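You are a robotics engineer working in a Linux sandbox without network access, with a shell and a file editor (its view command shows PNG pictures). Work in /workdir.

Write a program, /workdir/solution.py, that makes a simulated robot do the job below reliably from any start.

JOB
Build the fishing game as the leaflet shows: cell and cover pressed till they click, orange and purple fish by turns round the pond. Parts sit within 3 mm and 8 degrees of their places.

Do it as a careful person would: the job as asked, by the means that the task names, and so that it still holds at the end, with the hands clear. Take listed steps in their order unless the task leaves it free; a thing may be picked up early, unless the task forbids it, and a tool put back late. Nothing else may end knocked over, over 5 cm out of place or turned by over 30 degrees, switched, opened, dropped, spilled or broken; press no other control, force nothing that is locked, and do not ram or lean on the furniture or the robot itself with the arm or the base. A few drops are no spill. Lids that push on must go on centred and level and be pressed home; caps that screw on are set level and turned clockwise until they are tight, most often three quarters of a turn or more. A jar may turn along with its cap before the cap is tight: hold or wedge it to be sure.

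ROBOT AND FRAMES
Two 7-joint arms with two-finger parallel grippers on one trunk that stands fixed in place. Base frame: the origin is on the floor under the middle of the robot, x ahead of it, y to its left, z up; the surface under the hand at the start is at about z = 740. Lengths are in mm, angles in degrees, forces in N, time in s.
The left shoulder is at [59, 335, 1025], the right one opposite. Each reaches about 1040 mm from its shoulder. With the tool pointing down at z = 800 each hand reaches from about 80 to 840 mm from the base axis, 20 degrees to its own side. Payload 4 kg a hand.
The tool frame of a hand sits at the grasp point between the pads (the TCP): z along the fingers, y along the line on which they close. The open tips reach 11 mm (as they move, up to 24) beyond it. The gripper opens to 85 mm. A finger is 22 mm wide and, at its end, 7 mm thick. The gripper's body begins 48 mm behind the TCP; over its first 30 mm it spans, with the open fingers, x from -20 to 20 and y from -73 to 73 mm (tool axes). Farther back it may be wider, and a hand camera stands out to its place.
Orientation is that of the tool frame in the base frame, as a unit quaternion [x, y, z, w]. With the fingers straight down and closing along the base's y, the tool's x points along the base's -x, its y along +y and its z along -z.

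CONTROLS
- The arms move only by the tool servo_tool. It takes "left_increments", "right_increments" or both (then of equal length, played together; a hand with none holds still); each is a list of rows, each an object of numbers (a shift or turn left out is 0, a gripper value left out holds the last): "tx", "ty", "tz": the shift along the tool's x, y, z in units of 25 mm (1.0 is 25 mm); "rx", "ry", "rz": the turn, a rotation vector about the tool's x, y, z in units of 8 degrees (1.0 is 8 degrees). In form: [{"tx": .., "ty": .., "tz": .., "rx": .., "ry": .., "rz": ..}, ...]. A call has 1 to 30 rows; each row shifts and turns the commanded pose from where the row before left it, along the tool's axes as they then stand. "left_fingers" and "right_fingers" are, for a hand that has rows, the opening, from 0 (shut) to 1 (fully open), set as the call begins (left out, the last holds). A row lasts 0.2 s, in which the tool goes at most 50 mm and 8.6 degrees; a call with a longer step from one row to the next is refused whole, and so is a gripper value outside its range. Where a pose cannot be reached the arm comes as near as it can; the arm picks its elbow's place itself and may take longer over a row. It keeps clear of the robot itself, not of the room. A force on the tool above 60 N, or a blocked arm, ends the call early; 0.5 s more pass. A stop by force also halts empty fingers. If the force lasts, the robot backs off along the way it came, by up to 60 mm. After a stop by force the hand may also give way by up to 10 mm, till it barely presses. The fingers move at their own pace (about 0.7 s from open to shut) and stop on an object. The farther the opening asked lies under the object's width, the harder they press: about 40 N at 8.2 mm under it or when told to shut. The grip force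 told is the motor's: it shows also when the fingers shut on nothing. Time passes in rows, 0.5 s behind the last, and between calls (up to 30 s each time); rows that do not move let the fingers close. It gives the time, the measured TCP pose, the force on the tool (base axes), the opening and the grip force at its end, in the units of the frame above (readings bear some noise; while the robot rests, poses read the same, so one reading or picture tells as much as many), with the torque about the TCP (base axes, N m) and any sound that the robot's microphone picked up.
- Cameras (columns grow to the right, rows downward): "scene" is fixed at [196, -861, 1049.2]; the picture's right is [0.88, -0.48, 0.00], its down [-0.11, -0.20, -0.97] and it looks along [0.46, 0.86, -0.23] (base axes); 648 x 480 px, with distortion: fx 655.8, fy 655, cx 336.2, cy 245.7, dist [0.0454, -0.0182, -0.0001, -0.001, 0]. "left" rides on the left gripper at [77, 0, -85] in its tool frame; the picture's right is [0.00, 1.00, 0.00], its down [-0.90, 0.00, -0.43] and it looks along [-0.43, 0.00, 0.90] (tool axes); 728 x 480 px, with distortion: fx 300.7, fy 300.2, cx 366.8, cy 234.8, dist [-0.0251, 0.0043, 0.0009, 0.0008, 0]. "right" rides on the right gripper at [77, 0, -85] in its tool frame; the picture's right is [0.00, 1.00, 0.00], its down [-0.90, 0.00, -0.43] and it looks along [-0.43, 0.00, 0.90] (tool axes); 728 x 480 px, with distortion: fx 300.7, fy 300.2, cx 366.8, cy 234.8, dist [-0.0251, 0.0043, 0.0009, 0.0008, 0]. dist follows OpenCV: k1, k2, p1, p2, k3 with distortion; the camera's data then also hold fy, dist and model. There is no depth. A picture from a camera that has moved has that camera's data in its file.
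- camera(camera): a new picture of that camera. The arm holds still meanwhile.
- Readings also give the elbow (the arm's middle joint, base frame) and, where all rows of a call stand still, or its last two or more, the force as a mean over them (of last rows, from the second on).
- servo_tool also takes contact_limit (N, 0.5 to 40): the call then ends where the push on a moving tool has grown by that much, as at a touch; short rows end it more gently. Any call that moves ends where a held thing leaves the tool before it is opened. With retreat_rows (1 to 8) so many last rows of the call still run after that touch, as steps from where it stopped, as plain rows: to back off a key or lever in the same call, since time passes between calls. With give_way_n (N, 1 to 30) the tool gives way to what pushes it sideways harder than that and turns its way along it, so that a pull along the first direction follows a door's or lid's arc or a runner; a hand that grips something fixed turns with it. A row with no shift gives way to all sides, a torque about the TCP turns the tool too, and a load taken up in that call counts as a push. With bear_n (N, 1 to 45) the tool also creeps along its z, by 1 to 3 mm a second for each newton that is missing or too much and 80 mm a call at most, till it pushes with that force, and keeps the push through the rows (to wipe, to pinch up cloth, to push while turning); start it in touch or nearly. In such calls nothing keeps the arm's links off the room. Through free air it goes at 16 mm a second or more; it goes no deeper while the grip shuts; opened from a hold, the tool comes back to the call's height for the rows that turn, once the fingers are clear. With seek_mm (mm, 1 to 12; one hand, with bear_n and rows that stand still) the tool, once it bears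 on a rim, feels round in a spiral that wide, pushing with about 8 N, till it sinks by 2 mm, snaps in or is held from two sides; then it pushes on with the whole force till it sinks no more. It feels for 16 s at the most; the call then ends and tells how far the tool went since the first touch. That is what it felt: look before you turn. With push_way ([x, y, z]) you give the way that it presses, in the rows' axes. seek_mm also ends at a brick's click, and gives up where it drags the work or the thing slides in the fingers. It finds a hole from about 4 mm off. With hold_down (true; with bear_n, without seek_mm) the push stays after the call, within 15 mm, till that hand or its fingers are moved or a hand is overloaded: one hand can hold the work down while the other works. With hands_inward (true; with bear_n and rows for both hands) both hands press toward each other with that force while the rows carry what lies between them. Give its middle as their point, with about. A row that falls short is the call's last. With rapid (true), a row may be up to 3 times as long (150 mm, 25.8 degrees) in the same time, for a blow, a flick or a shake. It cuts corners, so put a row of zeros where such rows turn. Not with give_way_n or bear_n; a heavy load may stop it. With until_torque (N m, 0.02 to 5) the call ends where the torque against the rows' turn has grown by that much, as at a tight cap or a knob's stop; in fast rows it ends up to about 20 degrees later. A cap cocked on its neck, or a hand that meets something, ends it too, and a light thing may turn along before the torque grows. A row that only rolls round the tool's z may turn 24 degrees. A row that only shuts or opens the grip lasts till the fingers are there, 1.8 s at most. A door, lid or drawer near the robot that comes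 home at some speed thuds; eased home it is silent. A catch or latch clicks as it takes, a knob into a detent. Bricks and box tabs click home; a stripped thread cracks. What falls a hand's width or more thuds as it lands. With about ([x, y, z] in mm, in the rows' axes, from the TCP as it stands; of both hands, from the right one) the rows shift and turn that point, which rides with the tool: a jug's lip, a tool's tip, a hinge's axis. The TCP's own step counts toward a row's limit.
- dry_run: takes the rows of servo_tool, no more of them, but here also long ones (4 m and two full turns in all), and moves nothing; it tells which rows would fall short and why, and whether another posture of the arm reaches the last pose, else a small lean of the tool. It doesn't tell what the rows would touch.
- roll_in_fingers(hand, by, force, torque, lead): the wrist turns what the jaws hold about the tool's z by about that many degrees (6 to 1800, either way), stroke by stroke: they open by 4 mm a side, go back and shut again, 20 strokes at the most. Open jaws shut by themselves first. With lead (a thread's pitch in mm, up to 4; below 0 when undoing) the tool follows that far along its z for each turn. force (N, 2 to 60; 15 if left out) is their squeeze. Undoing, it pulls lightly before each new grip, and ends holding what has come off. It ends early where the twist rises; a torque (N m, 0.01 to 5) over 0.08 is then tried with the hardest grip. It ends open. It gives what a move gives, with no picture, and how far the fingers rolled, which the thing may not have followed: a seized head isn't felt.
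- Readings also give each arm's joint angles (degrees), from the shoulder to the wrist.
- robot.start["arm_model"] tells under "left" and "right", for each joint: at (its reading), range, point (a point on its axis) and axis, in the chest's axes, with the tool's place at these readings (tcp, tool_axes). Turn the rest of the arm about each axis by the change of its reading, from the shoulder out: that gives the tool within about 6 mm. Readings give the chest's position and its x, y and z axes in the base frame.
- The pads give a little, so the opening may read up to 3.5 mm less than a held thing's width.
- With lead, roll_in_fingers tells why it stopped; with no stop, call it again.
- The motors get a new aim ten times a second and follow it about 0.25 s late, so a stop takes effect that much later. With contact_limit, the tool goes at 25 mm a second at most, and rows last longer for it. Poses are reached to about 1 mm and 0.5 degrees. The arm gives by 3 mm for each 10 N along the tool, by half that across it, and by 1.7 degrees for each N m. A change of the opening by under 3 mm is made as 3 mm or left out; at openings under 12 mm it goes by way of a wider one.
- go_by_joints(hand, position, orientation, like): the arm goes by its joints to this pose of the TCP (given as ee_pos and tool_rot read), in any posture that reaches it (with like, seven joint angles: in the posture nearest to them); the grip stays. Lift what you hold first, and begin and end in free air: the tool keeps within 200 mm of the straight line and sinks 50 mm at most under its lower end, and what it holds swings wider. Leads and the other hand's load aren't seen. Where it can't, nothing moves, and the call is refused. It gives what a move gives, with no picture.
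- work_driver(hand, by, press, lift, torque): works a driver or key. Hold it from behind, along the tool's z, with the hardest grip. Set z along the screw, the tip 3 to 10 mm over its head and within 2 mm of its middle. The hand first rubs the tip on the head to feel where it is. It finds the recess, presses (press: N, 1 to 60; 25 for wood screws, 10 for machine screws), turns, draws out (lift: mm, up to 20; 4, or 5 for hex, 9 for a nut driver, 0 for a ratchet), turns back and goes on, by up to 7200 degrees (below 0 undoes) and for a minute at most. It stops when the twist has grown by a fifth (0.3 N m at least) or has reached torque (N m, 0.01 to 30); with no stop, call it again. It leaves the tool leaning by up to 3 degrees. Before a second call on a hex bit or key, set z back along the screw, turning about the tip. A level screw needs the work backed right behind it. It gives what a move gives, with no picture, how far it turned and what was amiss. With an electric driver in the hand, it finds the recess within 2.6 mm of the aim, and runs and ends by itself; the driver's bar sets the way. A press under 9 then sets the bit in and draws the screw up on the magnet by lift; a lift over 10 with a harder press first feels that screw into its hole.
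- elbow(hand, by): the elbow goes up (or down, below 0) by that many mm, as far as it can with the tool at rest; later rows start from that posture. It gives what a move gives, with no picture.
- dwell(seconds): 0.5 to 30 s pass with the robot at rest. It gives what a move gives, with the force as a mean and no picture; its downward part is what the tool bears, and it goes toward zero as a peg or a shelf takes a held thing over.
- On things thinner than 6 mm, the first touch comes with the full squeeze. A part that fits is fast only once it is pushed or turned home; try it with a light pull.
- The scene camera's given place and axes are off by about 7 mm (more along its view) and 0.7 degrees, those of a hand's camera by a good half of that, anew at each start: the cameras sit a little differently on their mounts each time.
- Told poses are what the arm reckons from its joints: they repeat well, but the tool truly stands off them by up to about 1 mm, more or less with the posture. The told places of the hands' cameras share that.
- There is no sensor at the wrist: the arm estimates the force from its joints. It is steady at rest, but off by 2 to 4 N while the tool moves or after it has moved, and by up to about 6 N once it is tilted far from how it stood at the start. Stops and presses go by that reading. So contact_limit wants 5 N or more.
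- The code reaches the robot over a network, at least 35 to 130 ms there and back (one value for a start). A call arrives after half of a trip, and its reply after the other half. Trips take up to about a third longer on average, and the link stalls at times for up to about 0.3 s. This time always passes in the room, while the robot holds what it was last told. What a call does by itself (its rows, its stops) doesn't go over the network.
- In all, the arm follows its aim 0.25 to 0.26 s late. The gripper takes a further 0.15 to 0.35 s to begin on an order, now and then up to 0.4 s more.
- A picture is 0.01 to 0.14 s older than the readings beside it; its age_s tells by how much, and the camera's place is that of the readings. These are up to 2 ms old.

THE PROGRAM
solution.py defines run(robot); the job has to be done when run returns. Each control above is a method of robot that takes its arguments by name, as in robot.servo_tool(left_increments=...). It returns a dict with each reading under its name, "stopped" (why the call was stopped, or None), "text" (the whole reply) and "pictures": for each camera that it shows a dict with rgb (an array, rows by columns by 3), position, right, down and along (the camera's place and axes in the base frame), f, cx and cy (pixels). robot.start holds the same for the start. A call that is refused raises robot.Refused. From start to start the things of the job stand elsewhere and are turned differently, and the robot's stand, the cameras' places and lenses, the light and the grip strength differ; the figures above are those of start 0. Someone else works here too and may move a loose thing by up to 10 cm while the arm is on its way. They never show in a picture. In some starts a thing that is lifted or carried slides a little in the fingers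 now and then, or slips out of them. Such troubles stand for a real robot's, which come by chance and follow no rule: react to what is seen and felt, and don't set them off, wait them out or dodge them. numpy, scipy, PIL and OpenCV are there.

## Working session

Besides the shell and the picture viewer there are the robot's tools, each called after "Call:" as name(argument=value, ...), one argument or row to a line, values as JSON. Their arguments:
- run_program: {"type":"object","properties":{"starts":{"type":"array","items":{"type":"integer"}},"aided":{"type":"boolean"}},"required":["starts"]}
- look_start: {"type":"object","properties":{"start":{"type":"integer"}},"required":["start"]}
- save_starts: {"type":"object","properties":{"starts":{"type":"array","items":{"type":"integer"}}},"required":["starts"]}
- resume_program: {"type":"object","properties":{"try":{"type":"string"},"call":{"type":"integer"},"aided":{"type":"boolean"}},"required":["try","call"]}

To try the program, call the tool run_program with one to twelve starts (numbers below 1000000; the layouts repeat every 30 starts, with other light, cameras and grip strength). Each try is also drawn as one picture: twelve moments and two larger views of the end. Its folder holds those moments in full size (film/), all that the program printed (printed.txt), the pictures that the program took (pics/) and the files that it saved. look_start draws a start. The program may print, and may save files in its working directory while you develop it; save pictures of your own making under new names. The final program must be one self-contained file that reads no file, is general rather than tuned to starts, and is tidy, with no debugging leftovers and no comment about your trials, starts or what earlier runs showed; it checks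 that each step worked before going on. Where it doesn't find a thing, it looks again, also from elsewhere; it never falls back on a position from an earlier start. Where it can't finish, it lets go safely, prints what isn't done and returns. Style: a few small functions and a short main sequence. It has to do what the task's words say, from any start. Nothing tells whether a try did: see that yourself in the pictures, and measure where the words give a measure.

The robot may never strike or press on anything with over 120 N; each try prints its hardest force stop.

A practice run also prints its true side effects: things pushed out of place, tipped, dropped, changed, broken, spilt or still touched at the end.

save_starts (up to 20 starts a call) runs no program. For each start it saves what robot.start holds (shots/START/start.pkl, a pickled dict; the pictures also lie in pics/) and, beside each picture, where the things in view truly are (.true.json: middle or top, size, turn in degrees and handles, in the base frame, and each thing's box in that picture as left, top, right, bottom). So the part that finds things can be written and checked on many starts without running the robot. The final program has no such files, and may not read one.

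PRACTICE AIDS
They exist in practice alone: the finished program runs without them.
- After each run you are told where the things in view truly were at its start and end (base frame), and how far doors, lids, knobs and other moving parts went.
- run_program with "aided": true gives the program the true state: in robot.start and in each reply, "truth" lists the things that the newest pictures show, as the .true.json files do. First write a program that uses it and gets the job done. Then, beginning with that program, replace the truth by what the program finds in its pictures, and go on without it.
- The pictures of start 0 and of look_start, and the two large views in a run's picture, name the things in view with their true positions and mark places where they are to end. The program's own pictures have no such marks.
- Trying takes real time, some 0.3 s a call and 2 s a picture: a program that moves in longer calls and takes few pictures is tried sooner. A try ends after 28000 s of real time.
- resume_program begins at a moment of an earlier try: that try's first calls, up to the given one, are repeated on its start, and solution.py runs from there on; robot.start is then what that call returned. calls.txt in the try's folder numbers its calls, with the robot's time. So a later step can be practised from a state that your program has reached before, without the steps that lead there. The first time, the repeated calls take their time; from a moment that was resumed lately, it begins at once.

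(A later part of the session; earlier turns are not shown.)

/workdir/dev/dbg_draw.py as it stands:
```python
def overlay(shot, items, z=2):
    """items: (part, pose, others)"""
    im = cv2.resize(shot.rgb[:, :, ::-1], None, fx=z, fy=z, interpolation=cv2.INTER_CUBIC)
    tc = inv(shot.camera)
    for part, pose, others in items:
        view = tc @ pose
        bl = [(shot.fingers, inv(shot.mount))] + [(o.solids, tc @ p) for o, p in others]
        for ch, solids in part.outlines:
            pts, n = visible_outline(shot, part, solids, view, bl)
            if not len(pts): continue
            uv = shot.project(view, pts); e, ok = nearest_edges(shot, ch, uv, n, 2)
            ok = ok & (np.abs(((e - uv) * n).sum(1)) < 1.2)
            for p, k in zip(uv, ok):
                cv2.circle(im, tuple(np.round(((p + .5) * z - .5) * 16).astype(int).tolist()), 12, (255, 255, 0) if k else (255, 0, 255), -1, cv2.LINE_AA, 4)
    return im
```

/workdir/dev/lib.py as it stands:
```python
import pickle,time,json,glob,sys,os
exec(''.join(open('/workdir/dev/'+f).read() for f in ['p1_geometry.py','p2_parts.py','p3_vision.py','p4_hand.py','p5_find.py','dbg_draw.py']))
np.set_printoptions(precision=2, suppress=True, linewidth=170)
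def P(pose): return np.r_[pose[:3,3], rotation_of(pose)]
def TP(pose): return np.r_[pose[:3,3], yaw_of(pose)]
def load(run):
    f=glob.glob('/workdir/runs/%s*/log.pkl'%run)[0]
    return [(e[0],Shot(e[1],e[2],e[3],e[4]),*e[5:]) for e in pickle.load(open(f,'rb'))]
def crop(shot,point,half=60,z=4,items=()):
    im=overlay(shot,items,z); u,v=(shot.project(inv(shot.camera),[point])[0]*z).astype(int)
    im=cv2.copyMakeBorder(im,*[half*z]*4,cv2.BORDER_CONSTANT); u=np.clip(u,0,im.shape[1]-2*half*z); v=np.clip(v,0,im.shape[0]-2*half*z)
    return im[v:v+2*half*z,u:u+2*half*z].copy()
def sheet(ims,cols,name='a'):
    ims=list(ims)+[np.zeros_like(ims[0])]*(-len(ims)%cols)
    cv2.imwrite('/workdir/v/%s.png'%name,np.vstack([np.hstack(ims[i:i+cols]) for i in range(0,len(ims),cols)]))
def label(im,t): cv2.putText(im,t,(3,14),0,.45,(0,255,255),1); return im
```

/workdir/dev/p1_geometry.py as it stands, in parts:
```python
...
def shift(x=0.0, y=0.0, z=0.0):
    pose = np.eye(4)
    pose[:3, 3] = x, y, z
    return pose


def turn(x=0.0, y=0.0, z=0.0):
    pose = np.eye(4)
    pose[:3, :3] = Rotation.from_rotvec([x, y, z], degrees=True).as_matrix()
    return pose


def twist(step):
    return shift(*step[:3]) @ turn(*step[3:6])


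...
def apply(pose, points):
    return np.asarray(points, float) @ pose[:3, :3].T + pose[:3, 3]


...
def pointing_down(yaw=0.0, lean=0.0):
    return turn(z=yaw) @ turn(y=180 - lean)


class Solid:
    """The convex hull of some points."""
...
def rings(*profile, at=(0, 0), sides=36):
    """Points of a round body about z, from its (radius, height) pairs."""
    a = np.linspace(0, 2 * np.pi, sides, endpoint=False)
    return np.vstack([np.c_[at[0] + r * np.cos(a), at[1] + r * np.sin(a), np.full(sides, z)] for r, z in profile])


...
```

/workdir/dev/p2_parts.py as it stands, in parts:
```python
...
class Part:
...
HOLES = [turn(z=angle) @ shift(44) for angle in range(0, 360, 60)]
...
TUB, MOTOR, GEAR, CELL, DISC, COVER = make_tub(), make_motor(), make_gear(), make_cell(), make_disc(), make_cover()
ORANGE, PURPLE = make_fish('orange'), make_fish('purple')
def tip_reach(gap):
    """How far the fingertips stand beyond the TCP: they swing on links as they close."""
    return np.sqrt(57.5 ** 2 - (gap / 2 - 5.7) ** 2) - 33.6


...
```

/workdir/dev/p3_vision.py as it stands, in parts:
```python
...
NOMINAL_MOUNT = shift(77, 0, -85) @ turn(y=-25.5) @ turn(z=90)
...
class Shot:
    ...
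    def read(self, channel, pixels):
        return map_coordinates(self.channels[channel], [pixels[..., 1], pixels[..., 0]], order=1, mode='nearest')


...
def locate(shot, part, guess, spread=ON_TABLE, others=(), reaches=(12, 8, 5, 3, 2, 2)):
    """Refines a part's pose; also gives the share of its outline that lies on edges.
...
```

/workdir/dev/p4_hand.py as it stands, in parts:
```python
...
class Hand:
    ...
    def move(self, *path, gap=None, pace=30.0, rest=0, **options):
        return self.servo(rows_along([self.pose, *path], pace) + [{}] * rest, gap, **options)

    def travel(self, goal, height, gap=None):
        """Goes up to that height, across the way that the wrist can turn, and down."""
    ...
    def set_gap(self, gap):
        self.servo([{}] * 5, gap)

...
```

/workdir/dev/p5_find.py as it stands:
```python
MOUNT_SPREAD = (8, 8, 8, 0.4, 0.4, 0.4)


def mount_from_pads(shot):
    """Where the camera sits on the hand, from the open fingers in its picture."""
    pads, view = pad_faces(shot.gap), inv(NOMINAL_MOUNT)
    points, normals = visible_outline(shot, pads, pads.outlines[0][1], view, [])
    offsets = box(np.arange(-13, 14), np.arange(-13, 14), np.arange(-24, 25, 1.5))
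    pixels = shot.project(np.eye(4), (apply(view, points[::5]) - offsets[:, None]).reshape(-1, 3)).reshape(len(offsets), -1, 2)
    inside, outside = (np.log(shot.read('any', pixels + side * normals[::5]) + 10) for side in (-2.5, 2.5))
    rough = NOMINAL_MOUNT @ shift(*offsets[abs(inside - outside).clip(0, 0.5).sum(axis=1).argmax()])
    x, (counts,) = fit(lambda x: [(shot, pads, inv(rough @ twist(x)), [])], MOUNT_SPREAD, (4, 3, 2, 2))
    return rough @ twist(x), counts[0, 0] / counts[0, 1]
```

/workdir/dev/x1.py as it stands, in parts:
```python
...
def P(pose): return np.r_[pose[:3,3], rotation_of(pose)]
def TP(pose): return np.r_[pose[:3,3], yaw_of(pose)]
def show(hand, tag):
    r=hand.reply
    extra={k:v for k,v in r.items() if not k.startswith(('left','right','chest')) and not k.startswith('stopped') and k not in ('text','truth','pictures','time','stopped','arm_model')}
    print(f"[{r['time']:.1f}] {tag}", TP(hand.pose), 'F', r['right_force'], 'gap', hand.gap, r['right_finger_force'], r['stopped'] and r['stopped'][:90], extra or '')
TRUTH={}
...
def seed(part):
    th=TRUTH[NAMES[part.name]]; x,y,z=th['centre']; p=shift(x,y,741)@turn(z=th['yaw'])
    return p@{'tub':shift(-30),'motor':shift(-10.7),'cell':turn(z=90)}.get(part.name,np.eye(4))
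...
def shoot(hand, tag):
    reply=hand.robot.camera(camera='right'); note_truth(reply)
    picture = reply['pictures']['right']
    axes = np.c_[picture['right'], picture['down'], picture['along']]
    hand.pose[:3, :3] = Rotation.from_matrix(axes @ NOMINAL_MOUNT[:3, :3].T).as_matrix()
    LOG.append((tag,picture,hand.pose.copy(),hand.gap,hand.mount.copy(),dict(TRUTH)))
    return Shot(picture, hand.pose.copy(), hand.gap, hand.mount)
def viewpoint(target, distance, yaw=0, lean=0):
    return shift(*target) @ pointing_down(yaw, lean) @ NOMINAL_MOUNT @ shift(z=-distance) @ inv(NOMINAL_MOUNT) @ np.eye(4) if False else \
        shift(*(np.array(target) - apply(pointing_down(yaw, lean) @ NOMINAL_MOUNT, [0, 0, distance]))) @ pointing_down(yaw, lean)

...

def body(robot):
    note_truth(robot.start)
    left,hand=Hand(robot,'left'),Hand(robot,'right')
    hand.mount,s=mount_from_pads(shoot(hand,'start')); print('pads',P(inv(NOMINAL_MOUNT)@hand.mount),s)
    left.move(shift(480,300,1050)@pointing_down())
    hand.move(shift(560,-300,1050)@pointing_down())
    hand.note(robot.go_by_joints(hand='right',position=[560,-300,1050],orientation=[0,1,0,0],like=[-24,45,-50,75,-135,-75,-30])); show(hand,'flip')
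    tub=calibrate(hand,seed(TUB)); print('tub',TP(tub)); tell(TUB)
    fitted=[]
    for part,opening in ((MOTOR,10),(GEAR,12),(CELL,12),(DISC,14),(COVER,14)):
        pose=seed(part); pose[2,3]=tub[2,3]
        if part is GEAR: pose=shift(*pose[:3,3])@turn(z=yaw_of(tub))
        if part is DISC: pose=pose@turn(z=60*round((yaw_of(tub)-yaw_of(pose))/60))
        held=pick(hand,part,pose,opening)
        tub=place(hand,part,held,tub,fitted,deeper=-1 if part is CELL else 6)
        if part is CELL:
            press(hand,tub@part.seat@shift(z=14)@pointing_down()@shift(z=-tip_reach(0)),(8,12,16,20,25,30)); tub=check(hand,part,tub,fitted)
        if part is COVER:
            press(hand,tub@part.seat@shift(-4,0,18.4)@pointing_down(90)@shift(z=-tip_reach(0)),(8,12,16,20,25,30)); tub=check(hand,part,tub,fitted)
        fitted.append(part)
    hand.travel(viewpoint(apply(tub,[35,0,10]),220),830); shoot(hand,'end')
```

View /workdir/v/a.png

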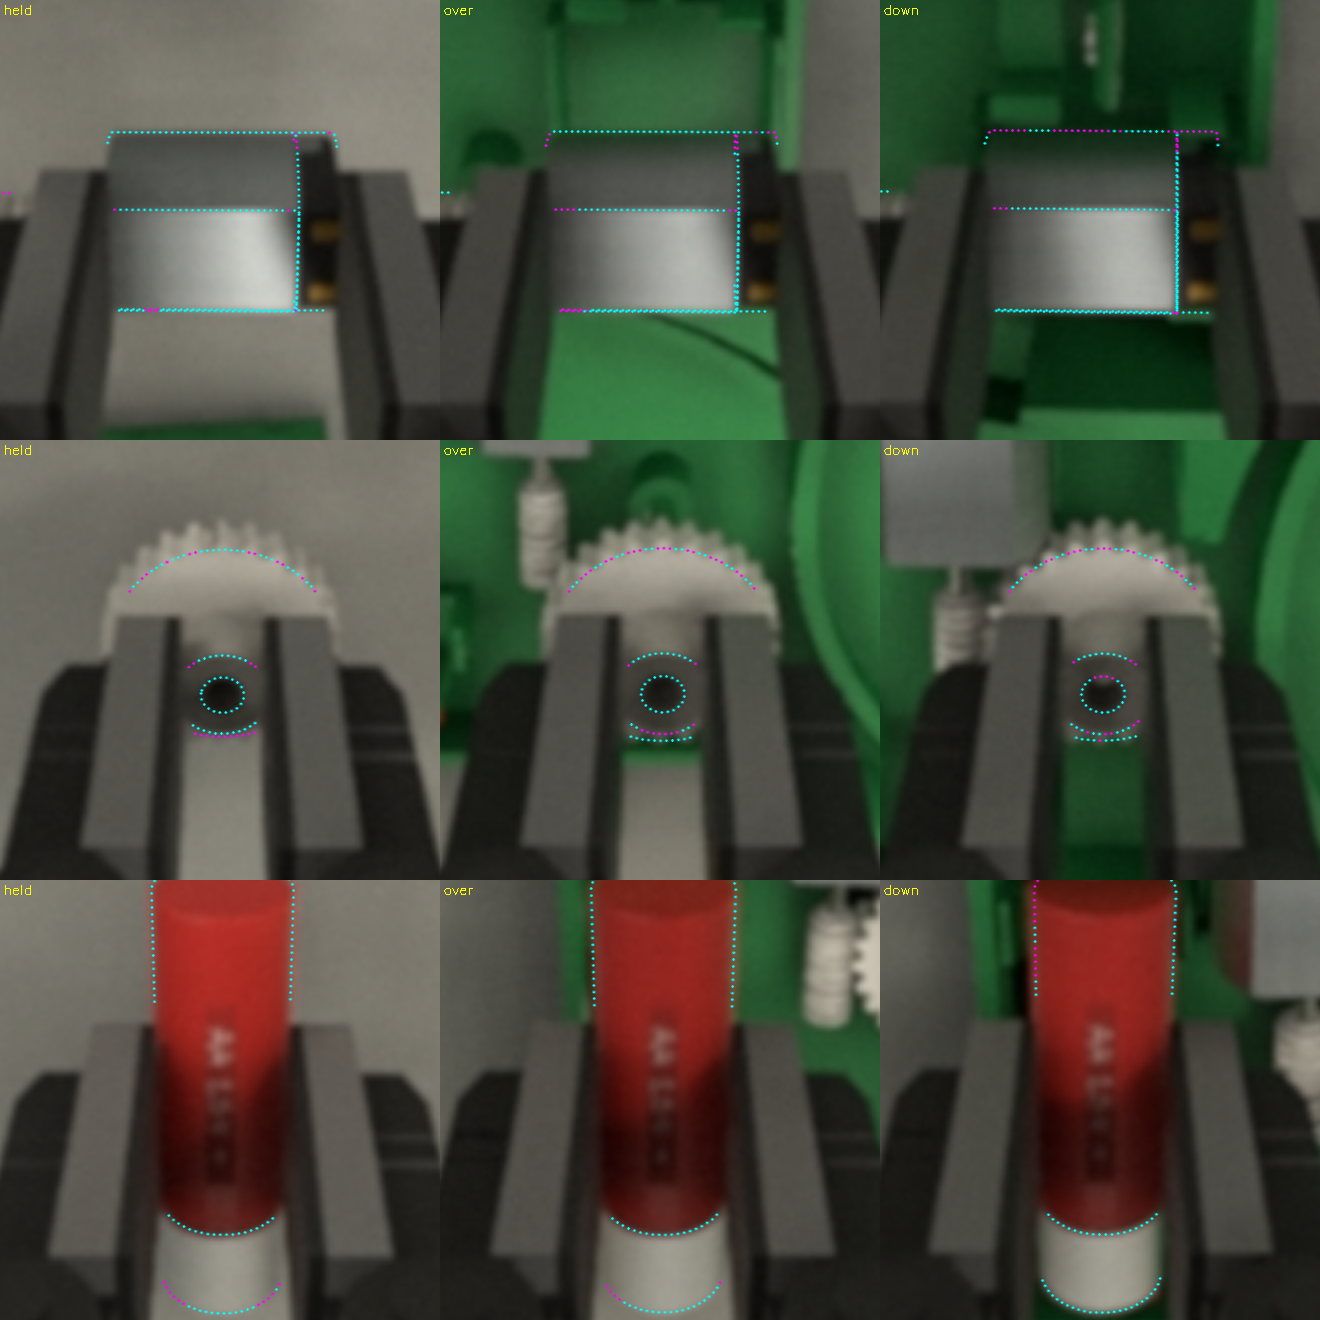

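```bash
cd /workdir/dev; tail -4 ../runs/008_start0/calls.txt | cut -c1-200; python - <<'EOF'
s=open('x1.py').read()
s=s[:s.index('def body(robot)')]
s+='''
SHOULDER=np.array([59,-335,1025])
def body(robot):
    hand=Hand(robot,'right'); hand.mount=NOMINAL_MOUNT@twist([0.23,0.02,0.43,-0.22,-0.18,-0.2])
    s=shoot(hand,'top'); tub,sup=locate(s,TUB,seed(TUB),others=[(q,seed(TUB)@q.seat) for q in (DISC,COVER)]); print(TP(tub),sup)
    disc,sup=locate(s,DISC,tub@shift(z=12)); print(TP(disc),sup)
    plan=[(ORANGE,140,130,2),(ORANGE,96,180,0),(ORANGE,52,230,4),(PURPLE,8,155,3),(PURPLE,-36,205,5),(PURPLE,-80,255,1)]
    placed=[]
    for part,y,face,k in plan:
        pose=shift(730,y,745)
        d=pose[:2,3]-SHOULDER[:2]; head=np.degrees(np.arctan2(d[1],d[0])); lean=np.degrees(np.arcsin((norm(d)-705)/310))
        print('=====',part.name,y,head,lean)
        grip=shift(z=17)@pointing_down(head,lean)@shift(z=-tip_reach(23.5))
        hand.travel(shift(z=50)@pose@grip,840,gap=85); s=shoot(hand,'pick fish'); pose,sup=locate(s,part,pose,(20,20,.4,.05,.05,.05)); print(TP(pose),sup); show(hand,'hover')
        goal=pose@grip
        hand.move(shift(z=24)@goal,gap=33,rest=3,pace=15); s=shoot(hand,'near fish'); pose,sup=locate(s,part,pose,(20,20,.4,.05,.05,.05)); print(TP(pose),sup); goal=pose@grip
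        hand.move(shift(z=8)@goal,pace=5,contact_limit=8); hand.move(goal,pace=3,contact_limit=8); show(hand,'down'); print('   err',(hand.pose-goal)[:3,3],hand.reply['right_joint angles'])
        hand.set_gap(14); show(hand,'shut'); held=inv(hand.pose)@pose
        hand.move(shift(z=12)@hand.pose,pace=4,rest=1); show(hand,'up'); hand.move(shift(z=33)@hand.pose,pace=10,rest=2); show(hand,'lifted')
        s=shoot(hand,'held fish'); p,sup=locate(s,part,hand.pose@held,(2,2,.3,.3,.3,.05),reaches=(5,3,2,2)); print('in hand',P(inv(held)@inv(hand.pose)@p),sup); print([ (t['centre'],t['tilt']) for t in TRUTH['fish'] if t['centre'][2]>780])
        held=inv(hand.pose)@p
        seat=disc@HOLES[k]@turn(z=-face)@shift(z=-4)
        goal=seat@inv(held)
        hand.travel(shift(z=35)@goal,835); show(hand,'over'); print(hand.reply['right_joint angles'],'err',(hand.pose-goal)[:3,3])
        s=shoot(hand,'over fish'); p,sup=locate(s,part,hand.pose@held,(2,2,.3,.3,.3,.05),reaches=(5,3,2,2)); print('in hand',P(inv(held)@inv(hand.pose)@p),sup); held=inv(hand.pose)@p
        d,sup=locate(s,DISC,disc,others=[(part,p),(COVER,tub@COVER.seat)]+placed); print('disc',P(inv(disc)@d),sup); disc=d
        seat=disc@HOLES[k]@turn(z=-face)@shift(z=-4); goal=seat@inv(held)
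        hand.move(shift(z=18)@goal,pace=4,rest=1); hand.move(shift(z=12)@goal,pace=3,rest=1)
        hand.move(shift(z=-8)@goal,pace=1.5,contact_limit=6); show(hand,'placed'); print('   fish in hole',P(inv(disc@HOLES[k])@hand.pose@held))
        def mine(): print([ (t['centre'],t['tilt'],t['yaw'],t['foot_top_z']) for t in TRUTH['fish'] if norm(np.array(t['centre'][:2])-seat[:2,3])<20], TP(seat))
        shoot(hand,'down fish'); mine()
        hand.set_gap(30); hand.move(shift(z=35)@hand.pose,pace=8); hand.set_gap(85); shoot(hand,'after fish'); mine()
        placed.append((part,seat))
    hand.travel(viewpoint(apply(tub,[35,0,10]),220),830); shoot(hand,'end')
'''
open('x2.py','w').write(s)
EOF
cat p1_geometry.py p2_parts.py p3_vision.py p4_hand.py p5_find.py x2.py > ../solution.py; cd ..; python -c "import solution"
```

```text
133 219.1 s servo_tool
134 219.2 s camera
135 221.3 s servo_tool
136 221.5 s camera
```

Call:
resume_program(
  try="008_start0",
  call=135,
  aided=true,
)

```text
start 0: the program ran to its end; ended at 416 s after 123 calls; force stops 0; side effects: none; picture: runs/009_start0/film.png
truly, at the start (base frame, mm): game tub middle [569.0, -133.0, 755.0], turned -108.0 degrees; game motor middle [494.0, -293.0, 748.0], turned -22.0 degrees; drive gear middle [497.0, -359.0, 747.0], turned -84.0 degrees; pond disc middle [582.0, 128.0, 754.0], turned -90.0 degrees; orange fish middle [730.0, 140.0, 759.0], turned -140.0 degrees; purple fish middle [730.0, 8.0, 759.0], turned -115.0 degrees; orange fish middle [730.0, 96.0, 759.0], turned -90.0 degrees; purple fish middle [730.0, -36.0, 759.0], turned -65.0 degrees; orange fish middle [730.0, 52.0, 759.0], turned -40.0 degrees; purple fish middle [730.0, -80.0, 759.0], turned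 -15.0 degrees; red cell middle [666.0, -439.0, 747.0], turned -115.0 degrees; motor cover middle [673.0, -319.0, 750.0], turned -92.0 degrees; black lever middle [575.0, 289.0, 763.0], turned -90.0 degrees; white plunger middle [575.0, 340.0, 757.0], turned 90.0 degrees; labelled cover middle [675.0, 315.0, 754.0], turned -90.0 degrees; fishing game leaflet middle [896.0, -96.0, 873.0], turned -85.0 degrees
truly, at the end (base frame, mm): game tub middle [572.0, -132.0, 755.0], turned -107.0 degrees; drive gear middle [558.0, -179.0, 759.0], turned -78.0 degrees; pond disc middle [581.0, -103.0, 766.0], turned -108.0 degrees; orange fish middle [624.0, -95.0, 761.0], turned 102.0 degrees; purple fish middle [595.0, -62.0, 761.0], turned 161.0 degrees; orange fish middle [568.0, -145.0, 761.0], turned -18.0 degrees; purple fish middle [539.0, -112.0, 761.0], turned -78.0 degrees; orange fish middle [552.0, -71.0, 761.0], turned -137.0 degrees; purple fish middle [610.0, -136.0, 761.0], turned 43.0 degrees; motor cover middle [551.0, -199.0, 760.0], turned -107.0 degrees; black lever middle [575.0, 289.0, 763.0], turned -90.0 degrees; white plunger middle [575.0, 340.0, 757.0], turned 90.0 degrees; fishing game leaflet middle [896.0, -96.0, 873.0], turned -85.0 degrees; labelled cover middle [675.0, 315.0, 754.0], turned -90.0 degrees; open housing middle [615.0, 480.0, 754.0], turned -90.0 degrees
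0.0 None 
   err [-0.1   0.59 -0.48] [13.0, 75.9, -50.1, 33.5, -129.9, -76.6, -14.8]
[361.4] shut [727.3 -36.4 785.3  24.4] F [0.8, 0.1, 0.6] gap 24.1 34.6 None 
[363.2] up [727.  -36.7 797.5  24.4] F [1.3, -0.2, -1.6] gap 24.1 34.8 None 
[365.1] lifted [727.1 -37.  830.9  24.4] F [0.9, -0.7, -1.4] gap 24.1 34.5 None 
in hand [-0.31  0.39 -0.19  0.03 -0.05  0.  ] 0.776595744680851
[([730.0, -36.0, 805.0], 0)]
[368.1] over [ 535.6  -112.4   824.3    11.49] F [-0.3, -1.8, 0.7] gap 24.1 34.0 None 
[-3.3, 50.6, -50.0, 93.2, -130.5, -54.5, -52.7] err [ 0.04  0.4  34.38]
in hand [ 0.19  0.14 -0.12  0.02 -0.02 -0.  ] 0.7634408602150538
disc [ 0.19  0.41  0.19  0.   -0.    0.18] 0.7435897435897436
[375.2] placed [ 535.8  -113.4   787.1    11.94] F [0.4, -0.1, 0.8] gap 24.1 34.4 stopped in row 14 (right hand): the force on the tool changed by as much as was asked; the 
   fish in hole [ -0.27   0.3   -7.12   0.5   -0.33 155.32]
[([539.0, -113.0, 761.0], 0, -77.0, [746.0, 777.0])] [ 537.73 -112.95  749.43  -12.78]
[([539.0, -113.0, 761.0], 0, -77.0, [746.0, 777.0])] [ 537.73 -112.95  749.43  -12.78]
===== purple fish -80 20.808283284608617 2.3701912978054414
[730.03 -80.08 744.84  -0.  ] 1.0
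[384.6] hover [729.4  -80.7  835.2   20.81] F [0.5, -1.5, -0.6] gap 85.2 0.0 None 
[729.81 -80.03 744.55  -0.  ] 1.0
[389.2] down [728.8  -79.9  785.5   20.87] F [0.8, -1.8, 0.6] gap 32.4 0.0 None 
   err [-0.1   0.48  0.39] [10.3, 75.9, -49.5, 32.4, -131.3, -80.0, -13.8]
[391.2] shut [728.7  -79.8  785.7   20.87] F [0.9, -1.7, 1.1] gap 23.7 35.0 None 
[392.7] up [728.8  -79.4  797.6   20.87] F [0.8, -1.8, -1.7] gap 23.7 35.2 None 
[394.7] lifted [729.1  -79.6  830.1   20.87] F [0.0, -0.1, 0.1] gap 23.7 35.1 None 
in hand [-0.53  0.45 -0.16  0.02 -0.05  0.  ] 0.7934782608695652
[([730.0, -79.0, 804.0], 0)]
[398.1] over [ 609.9  -136.5   826.2    77.82] F [1.0, -0.6, -0.6] gap 23.7 35.1 None 
[-8.4, 63.3, -61.7, 73.8, -125.7, -71.5, 24.8] err [-0.28  0.28 35.47]
in hand [0.68 0.   0.04 0.08 0.04 0.  ] 0.7065217391304348
disc [ 0.    0.13  0.18 -0.   -0.    0.34] 0.8846153846153846
[405.0] placed [ 610.6  -137.4   787.6    78.31] F [0.7, -1.3, 0.2] gap 23.7 35.3 stopped in row 14 (right hand): the force on the tool changed by as much as was asked; the 
   fish in hole [  0.3    0.14  -7.27   0.15   0.34 104.88]
[([611.0, -136.0, 761.0], 1, 43.0, [746.0, 777.0])] [ 610.62 -136.09  749.61   57.56]
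[([610.0, -136.0, 761.0], 0, 43.0, [746.0, 777.0])] [ 610.62 -136.09  749.61   57.56]
```

```bash
cd /workdir; cut -c1-160 runs/009*/printed.txt | head -90
```

```text
[ 580.21 -103.33  740.91 -107.03] 1.0
[ 579.85 -103.19  753.18 -106.94] 0.9820627802690582
===== orange fish 140 35.294625886575325 22.196018421044528
[729.12 139.41 745.28  -0.  ] 0.8490566037735849
[225.2] hover [721.1  136.5  834.3   35.73] F [0.1, 0.7, -1.0] gap 84.8 0.0 None 
[728.9  139.25 745.24   0.  ] 0.7815126050420168
[229.9] down [721.5  134.4  784.6   35.05] F [-0.6, -0.9, -1.2] gap 33.5 0.0 None 
   err [-0.12  0.3   0.53] [23.4, 75.8, -48.1, 38.2, -124.9, -56.9, -19.3]
[232.2] shut [721.6  134.2  784.7   35.57] F [-0.2, -1.1, -1.6] gap 24.1 39.6 None 
[233.8] up [721.5  133.9  796.3   35.57] F [-0.6, -0.4, -1.7] gap 24.1 39.2 None 
[235.6] lifted [721.8  134.   828.8   35.57] F [0.2, 0.0, -1.6] gap 24.1 39.3 None 
in hand [ 0.29  0.37 -0.26 -0.01 -0.02  0.  ] 0.7078651685393258
[([730.0, 140.0, 804.0], 0)]
[240.6] over [619.7  -83.6  823.3  -81.41] F [0.5, -0.6, 1.1] gap 24.1 39.0 None 
[24.7, 62.3, -23.6, 52.7, -140.2, -82.6, -130.4] err [-1.6   0.43 34.4 ]
in hand [-0.01 -0.24  0.03  0.04 -0.04 -0.  ] 0.6404494382022472
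disc [-0.68 -0.04 -0.06 -0.01 -0.   -0.12] 0.8862660944206009
[247.5] placed [622.4  -83.4  786.5  -81.34] F [0.0, -1.1, 0.6] gap 24.1 39.5 stopped in row 14 (right hand): the force on the tool changed by as much as was as
   fish in hole [   0.79    0.04   -6.31    0.11   -0.07 -129.86]
[([624.0, -94.0, 761.0], 0, 103.0, [746.0, 777.0])] [ 622.89  -92.67  749.11 -117.05]
[([624.0, -94.0, 761.0], 0, 103.0, [746.0, 777.0])] [ 622.89  -92.67  749.11 -117.05]
===== orange fish 96 32.71364269009793 17.36023816037684
[729.29  95.61 745.2    0.  ] 0.8543689320388349
[259.6] hover [723.3   92.9  834.7   32.75] F [-0.9, -0.7, -1.8] gap 85.2 0.1 None 
[729.04  95.3  745.31   0.  ] 0.8135593220338984
[264.4] down [723.    91.9  784.2   32.91] F [0.8, 0.0, -0.9] gap 33.1 0.0 None 
   err [-0.12  0.4  -0.62] [20.6, 75.8, -49.6, 37.4, -125.9, -62.5, -17.6]
[266.4] shut [723.    92.   784.5   32.98] F [1.4, 0.0, -0.3] gap 23.7 32.3 None 
[267.8] up [722.6   92.2  796.3   32.98] F [1.6, -0.1, -2.4] gap 23.7 32.3 None 
[269.7] lifted [722.8   92.2  829.5   32.98] F [0.5, 0.5, -2.1] gap 23.7 32.7 None 
in hand [-0.01  0.47 -0.27  0.02 -0.02  0.  ] 0.6896551724137931
[([730.0, 96.0, 804.0], 0)]
[273.5] over [ 568.2  -151.2   821.9   105.67] F [0.8, -0.7, -0.8] gap 23.7 32.9 None 
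[-23.2, 69.3, -74.1, 83.4, -127.2, -67.1, 55.3] err [-0.74  0.24 33.32]
in hand [-0.07  0.05 -0.02  0.03 -0.02  0.  ] 0.7011494252873564
disc [ 0.67  1.27 -0.05 -0.   -0.   -0.33] 0.8605769230769231
[280.1] placed [ 569.9  -152.4   786.2   105.68] F [0.3, -0.6, -0.7] gap 23.7 32.1 stopped in row 14 (right hand): the force on the tool changed by as much as w
   fish in hole [  -0.09    0.01   -6.32   -0.29   -0.37 -179.92]
[([567.0, -144.0, 761.0], 0, -17.0, [746.0, 777.0])] [ 567.88 -145.53  749.07   72.62]
[([568.0, -144.0, 761.0], 0, -17.0, [746.0, 777.0])] [ 567.88 -145.53  749.07   72.62]
===== orange fish 52 29.974246683047205 12.975019006404267
[729.32  51.5  745.31  -0.  ] 0.9207920792079208
[290.4] hover [725.4   48.7  834.9   29.86] F [0.0, -0.3, -1.5] gap 85.2 0.0 None 
[729.31  51.6  745.54  -0.  ] 0.8803418803418803
[295.0] down [724.5   49.6  785.2   30.33] F [-0.4, 0.0, -0.7] gap 32.4 0.1 None 
   err [-0.23  0.64 -0.32] [18.5, 75.6, -49.3, 35.6, -128.4, -68.0, -15.6]
[297.0] shut [724.5   49.6  785.6   30.34] F [-0.4, 0.1, -0.3] gap 24.1 35.1 None 
[298.7] up [725.    49.7  797.5   30.34] F [0.1, -0.3, -0.7] gap 24.1 35.0 None 
[300.5] lifted [725.2   49.6  830.5   30.34] F [2.7, -0.1, -1.6] gap 24.1 35.2 None 
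in hand [-0.5   0.5  -0.24  0.   -0.05 -0.  ] 0.6989247311827957
[([731.0, 53.0, 804.0], 0)]
[305.1] over [549.3  -66.   823.1  -67.07] F [0.1, -1.4, -1.0] gap 24.1 35.4 None 
[20.3, 51.4, -28.7, 77.5, -141.4, -64.9, -127.0] err [-0.02  0.59 33.73]
in hand [ 0.22  0.01 -0.01  0.07  0.02 -0.  ] 0.5108695652173914
disc [-1.05 -0.57  0.13  0.01 -0.    0.21] 0.7661290322580645
[311.9] placed [549.1  -65.5  787.2  -66.56] F [0.0, -0.8, 0.3] gap 24.1 34.8 stopped in row 13 (right hand): the force on the tool changed by as much as was as
   fish in hole [ -0.44   0.01  -6.29   0.35   0.26 130.27]
[([552.0, -71.0, 761.0], 0, -137.0, [746.0, 777.0])] [550.89 -70.1  749.2  -97.18]
[([552.0, -71.0, 761.0], 0, -137.0, [746.0, 777.0])] [550.89 -70.1  749.2  -97.18]
===== purple fish 8 27.075089154044672 9.016857370089928
[729.7    7.67 744.92  -0.  ] 1.0
[322.5] hover [726.9    5.3  835.5   26.97] F [0.0, -0.8, -0.5] gap 84.8 0.1 None 
[729.46   7.9  744.67  -0.  ] 1.0
[327.2] down [726.3    5.6  785.6   27.02] F [0.0, -0.7, -0.5] gap 32.8 0.2 None 
   err [ 0.13 -0.61  0.64] [16.0, 75.7, -49.5, 34.2, -129.3, -72.8, -15.2]
[329.3] shut [725.7    6.1  785.5   27.16] F [1.7, 0.1, 0.8] gap 23.7 35.1 None 
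[330.9] up [726.4    5.9  797.9   27.16] F [1.9, 0.9, -0.7] gap 23.7 35.3 None 
[332.8] lifted [726.3    6.5  831.2   27.16] F [0.3, 1.0, -0.6] gap 23.7 34.7 None 
in hand [ 0.23 -0.1  -0.15  0.02 -0.02  0.  ] 0.7
[([730.0, 9.0, 805.0], 1)]
[336.8] over [591.4  -58.   824.7  -54.72] F [-0.2, 0.8, -0.2] gap 23.7 34.8 None 
[15.5, 55.2, -34.3, 70.3, -139.5, -66.3, -110.6] err [-0.19 -1.39 34.52]
in hand [ 0.04  0.49 -0.   -0.04 -0.02 -0.  ] 0.6777777777777778
disc [ 1.04 -0.09  0.03 -0.   -0.   -0.78] 0.831858407079646
[343.9] placed [591.4 -57.7 787.6 -56. ] F [0.6, -1.3, 0.3] gap 23.7 34.8 stopped in row 14 (right hand): the force on the tool changed by as much as was asked;
   fish in hole [   0.13   -0.14   -6.6     0.04   -0.17 -155.19]
[([594.0, -62.0, 762.0], 1, 162.0, [746.0, 777.0])] [593.97 -61.48 749.22 -82.96]
[([594.0, -62.0, 761.0], 0, 162.0, [746.0, 777.0])] [593.97 -61.48 749.22 -82.96]
===== purple fish -36 24.01792371285672 5.479781845233284
[729.79 -35.97 744.91   0.  ] 0.9591836734693877
[354.2] hover [727.9 -37.2 835.1  23.8] F [-0.7, -0.1, -0.7] gap 85.2 0.0 None 
[729.35 -36.08 744.81   0.  ] 0.9646017699115044
[359.1] down [727.2  -36.4  784.8   23.82] F [1.2, 0.2, 0.2] gap 32.8 0.0 None 
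   err [-0.1   0.59 -0.48] [13.0, 75.9, -50.1, 33.5, -129.9, -76.6, -14.8]
[361.4] shut [727.3 -36.4 785.3  24.4] F [0.8, 0.1, 0.6] gap 24.1 34.6 None 
[363.2] up [727.  -36.7 797.5  24.4] F [1.3, -0.2, -1.6] gap 24.1 34.8 None 
[365.1] lifted [727.1 -37.  830.9  24.4] F [0.9, -0.7, -1.4] gap 24.1 34.5 None 
in hand [-0.31  0.39 -0.19  0.03 -0.05  0.  ] 0.776595744680851
[([730.0, -36.0, 805.0], 0)]
[368.1] over [ 535.6  -112.4   824.3    11.49] F [-0.3, -1.8, 0.7] gap 24.1 34.0 None 
```

```bash
cd /workdir/dev; cat > t1.py <<'EOF'
exec(open('lib.py').read())
L=load('009')
ims=[]
k=0
for tag,s,T in L:
    if tag in('pick fish','over fish','after fish'):
        if tag=='pick fish': y=[140,96,52,8,-36,-80][k]; part=ORANGE if k<3 else PURPLE; k+=1; g=shift(730,y,745); sp=(5,5,.3,.05,.05,.05)
        elif tag=='over fish':
            c=[t['centre'] for t in T['fish'] if t['centre'][2]>780][0]; g=shift(*c)@shift(z=-14.5)
        else: g=shift(c[0],c[1],746.7)
        if k not in (1,3,6): continue
        p,sup=locate(s,part,g,sp); print(tag,TP(p),sup)
        ims.append(label(crop(s,apply(p,[0,0,18]),55,4,[(part,p,[])]),tag))
sheet(ims,3)
EOF
python t1.py
```

```text
pick fish [729.25 139.48 745.16  -0.  ] 0.8490566037735849
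over fish [620.79 -92.55 783.52  -0.  ] 0.6629213483146067
after fish [624.06 -92.98 746.89  -0.  ] 0.9553571428571429
pick fish [729.4   51.55 745.19  -0.  ] 0.9306930693069307
over fish [551.45 -71.   782.48  -0.  ] 0.532608695652174
after fish [551.51 -70.79 746.99   0.  ] 0.9357798165137615
pick fish [729.99 -80.1  744.9   -0.  ] 1.0
over fish [ 610.42 -135.96  785.49   -0.  ] 0.717391304347826
after fish [ 609.93 -136.47  746.55   -0.  ] 1.0
```

View /workdir/v/a.png

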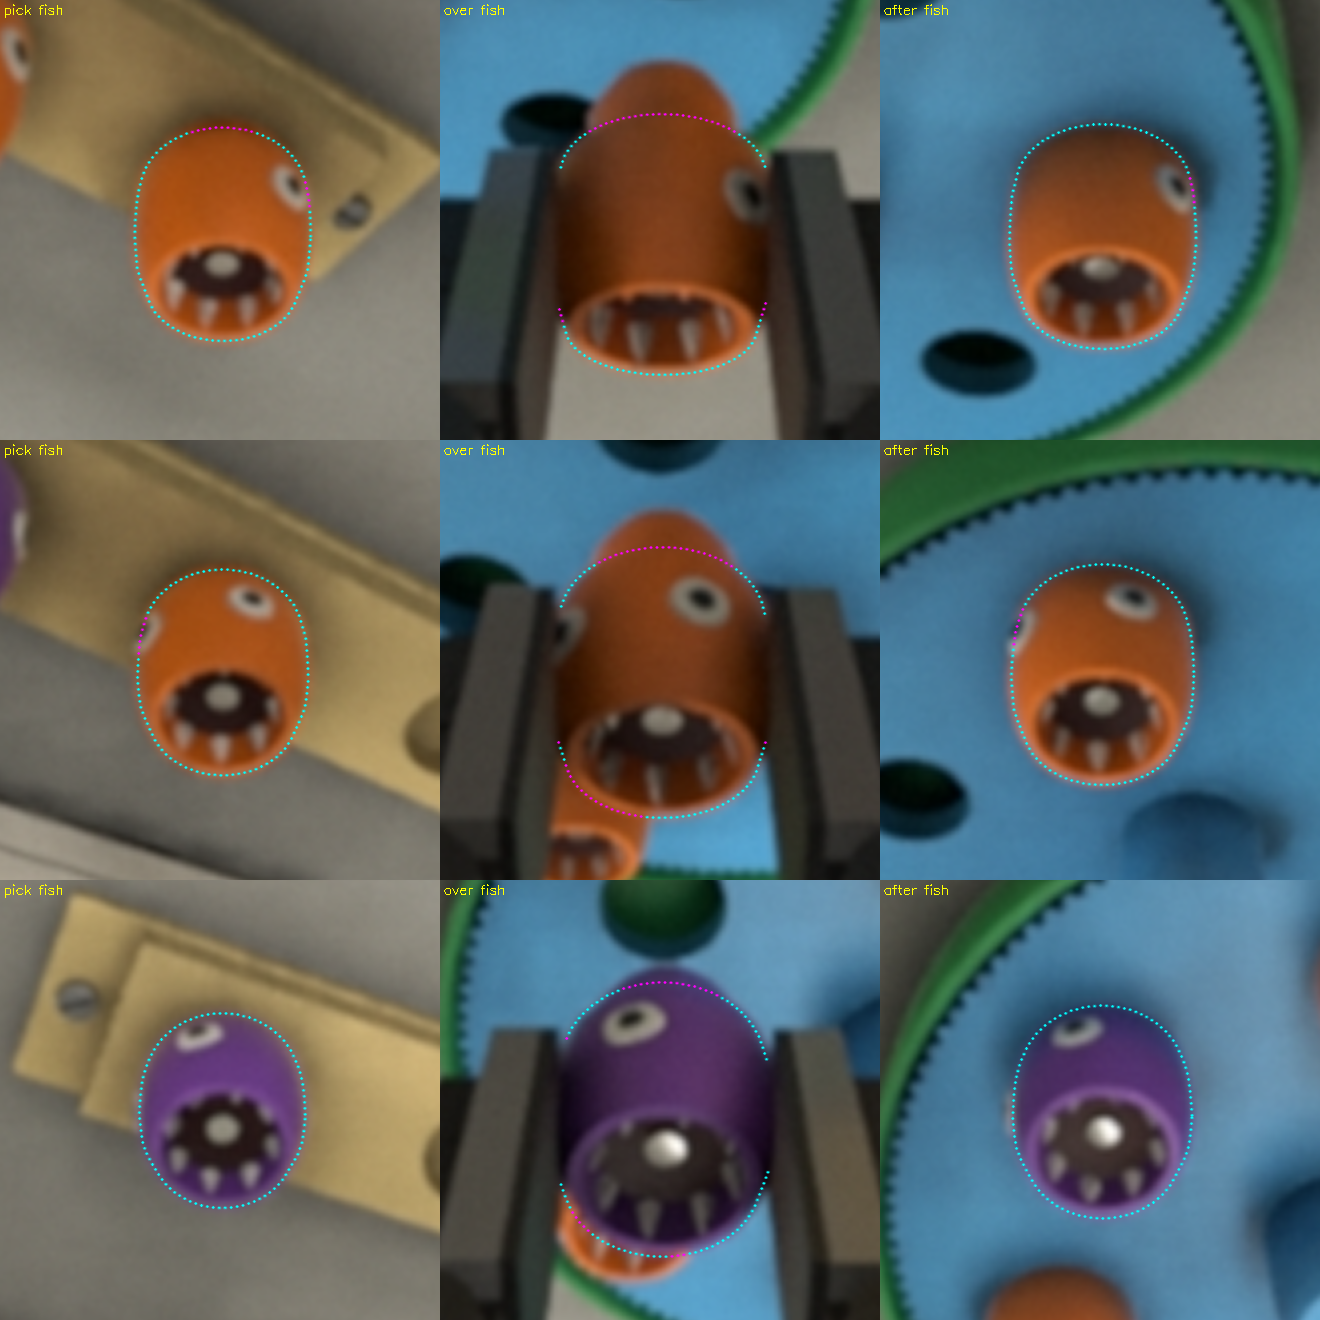

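```bash
cd /workdir/dev; python - <<'EOF'
import pickle,json,numpy as np
for k in (0,1,7,13,22):
    s=pickle.load(open(f'../shots/{k}/start.pkl','rb'))
    print(k,s['chest position'],s['chest axes'],s['right_ee_pos'],s['left_ee_pos'])
print(json.dumps(s['arm_model']['right'],default=str)[:1500])
print(s.keys())
EOF
cat > t2.py <<'EOF'
exec(open('lib.py').read())
from scipy.optimize import minimize
L=load('009')
# fit the fish's profile on the held pictures, from their known pose in the hand
items=[]; k=0
for tag,s,T in L:
    if tag=='pick fish': k+=1
    if tag in('held fish','over fish'):
        c=[t['centre'] for t in T['fish'] if t['centre'][2]>780][0]; part=ORANGE if k<=3 else PURPLE
        p,sup=locate(s,part,shift(*c)@shift(z=-14.2),(3,3,.3,.05,.05,.05),reaches=(5,3,2,2)); items.append((s,k,p))
def fish(k,q):
    body=Solid(rings((q[0],q[1]),(11.5,12),(11.85,15),(11.85,19),(11.75,22),(11.3,26),(9.7,31))); foot=Solid(rings((q[2],0),(q[3],3),(q[4],11)))
    return Part('f',[body,foot],[('red' if k<=3 else 'purple',[body,foot])])
q=[10.5,10,6,7.5,8.3]
sheet([crop(s,apply(p,[0,0,14]),55,4,[(fish(k,q),p,[])]) for s,k,p in items[:6]],3)
EOF
python t2.py
```

```text
0 [0.0, 0.1, 1024.7] [[1.0, 0.0004, 0.0], [-0.0004, 1.0, 0.0], [0.0, 0.0, 1.0]] [562.9, -276.4, 980.3] [509.0, 191.7, 1013.2]
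1 [-0.0, -0.0, 1024.6] [[1.0, 0.0004, 0.0], [-0.0004, 1.0, 0.0], [0.0, 0.0, 1.0]] [431.1, -159.7, 1080.3] [518.4, 163.9, 990.7]
7 [-0.1, 0.2, 1024.8] [[1.0, 0.0, 0.0], [0.0, 1.0, 0.0], [0.0, 0.0, 1.0]] [502.8, -205.7, 1046.0] [444.9, 116.2, 1045.1]
13 [0.0, 0.0, 1025.0] [[1.0, 0.0, 0.0], [0.0, 1.0, 0.0], [0.0, 0.0, 1.0]] [431.0, -159.5, 1058.5] [517.7, 164.9, 978.7]
22 [0.0, 0.1, 1024.9] [[1.0, 0.0004, 0.0], [-0.0004, 1.0, 0.0], [0.0, 0.0, 1.0]] [490.7, -233.6, 1032.1] [518.4, 163.1, 1029.9]
{"at": [-26.13, 31.97, -64.27, 84.5, 28.86, 81.47, 141.07], "range": [[-175.0, 175.0], [-126.0, 126.0], [-175.0, 175.0], [2.0, 145.0], [-175.0, 175.0], [-117.0, 117.0], [-175.0, 175.0]], "point": [[60.0, -330.0, -128.4], [57.6, -334.8, 0.0], [154.8, -389.6, 178.5], [251.7, -434.0, 360.0], [408.9, -299.9, 332.3], [490.4, -233.9, 316.7], [490.4, -233.8, 149.2]], "axis": [[0.0, 0.0, 1.0], [0.4403, 0.8978, 0.0], [-0.4754, 0.2332, -0.8483], [-0.4949, 0.7263, 0.477], [-0.7696, -0.6213, 0.1475], [-0.6282, 0.778, -0.0006], [-0.001, -0.0001, 1.0]], "slides": [false, false, false, false, false, false, false], "tcp": [490.6, -233.8, 7.2], "tool_axes": [[-1.0, 0.0002, -0.001], [0.0002, 1.0, 0.0001], [0.001, 0.0001, -1.0]]}
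dict_keys(['stopped', 'text', 'time', 'left_ee_pos', 'left_tool_rot', 'left_force', 'left_wrist_torque', 'left_finger_gap', 'left_finger_force', 'left_joint angles', 'left_elbow', 'right_ee_pos', 'right_tool_rot', 'right_force', 'right_wrist_torque', 'right_finger_gap', 'right_finger_force', 'right_joint angles', 'right_elbow', 'chest position', 'chest axes', 'pictures', 'arm_model'])
```

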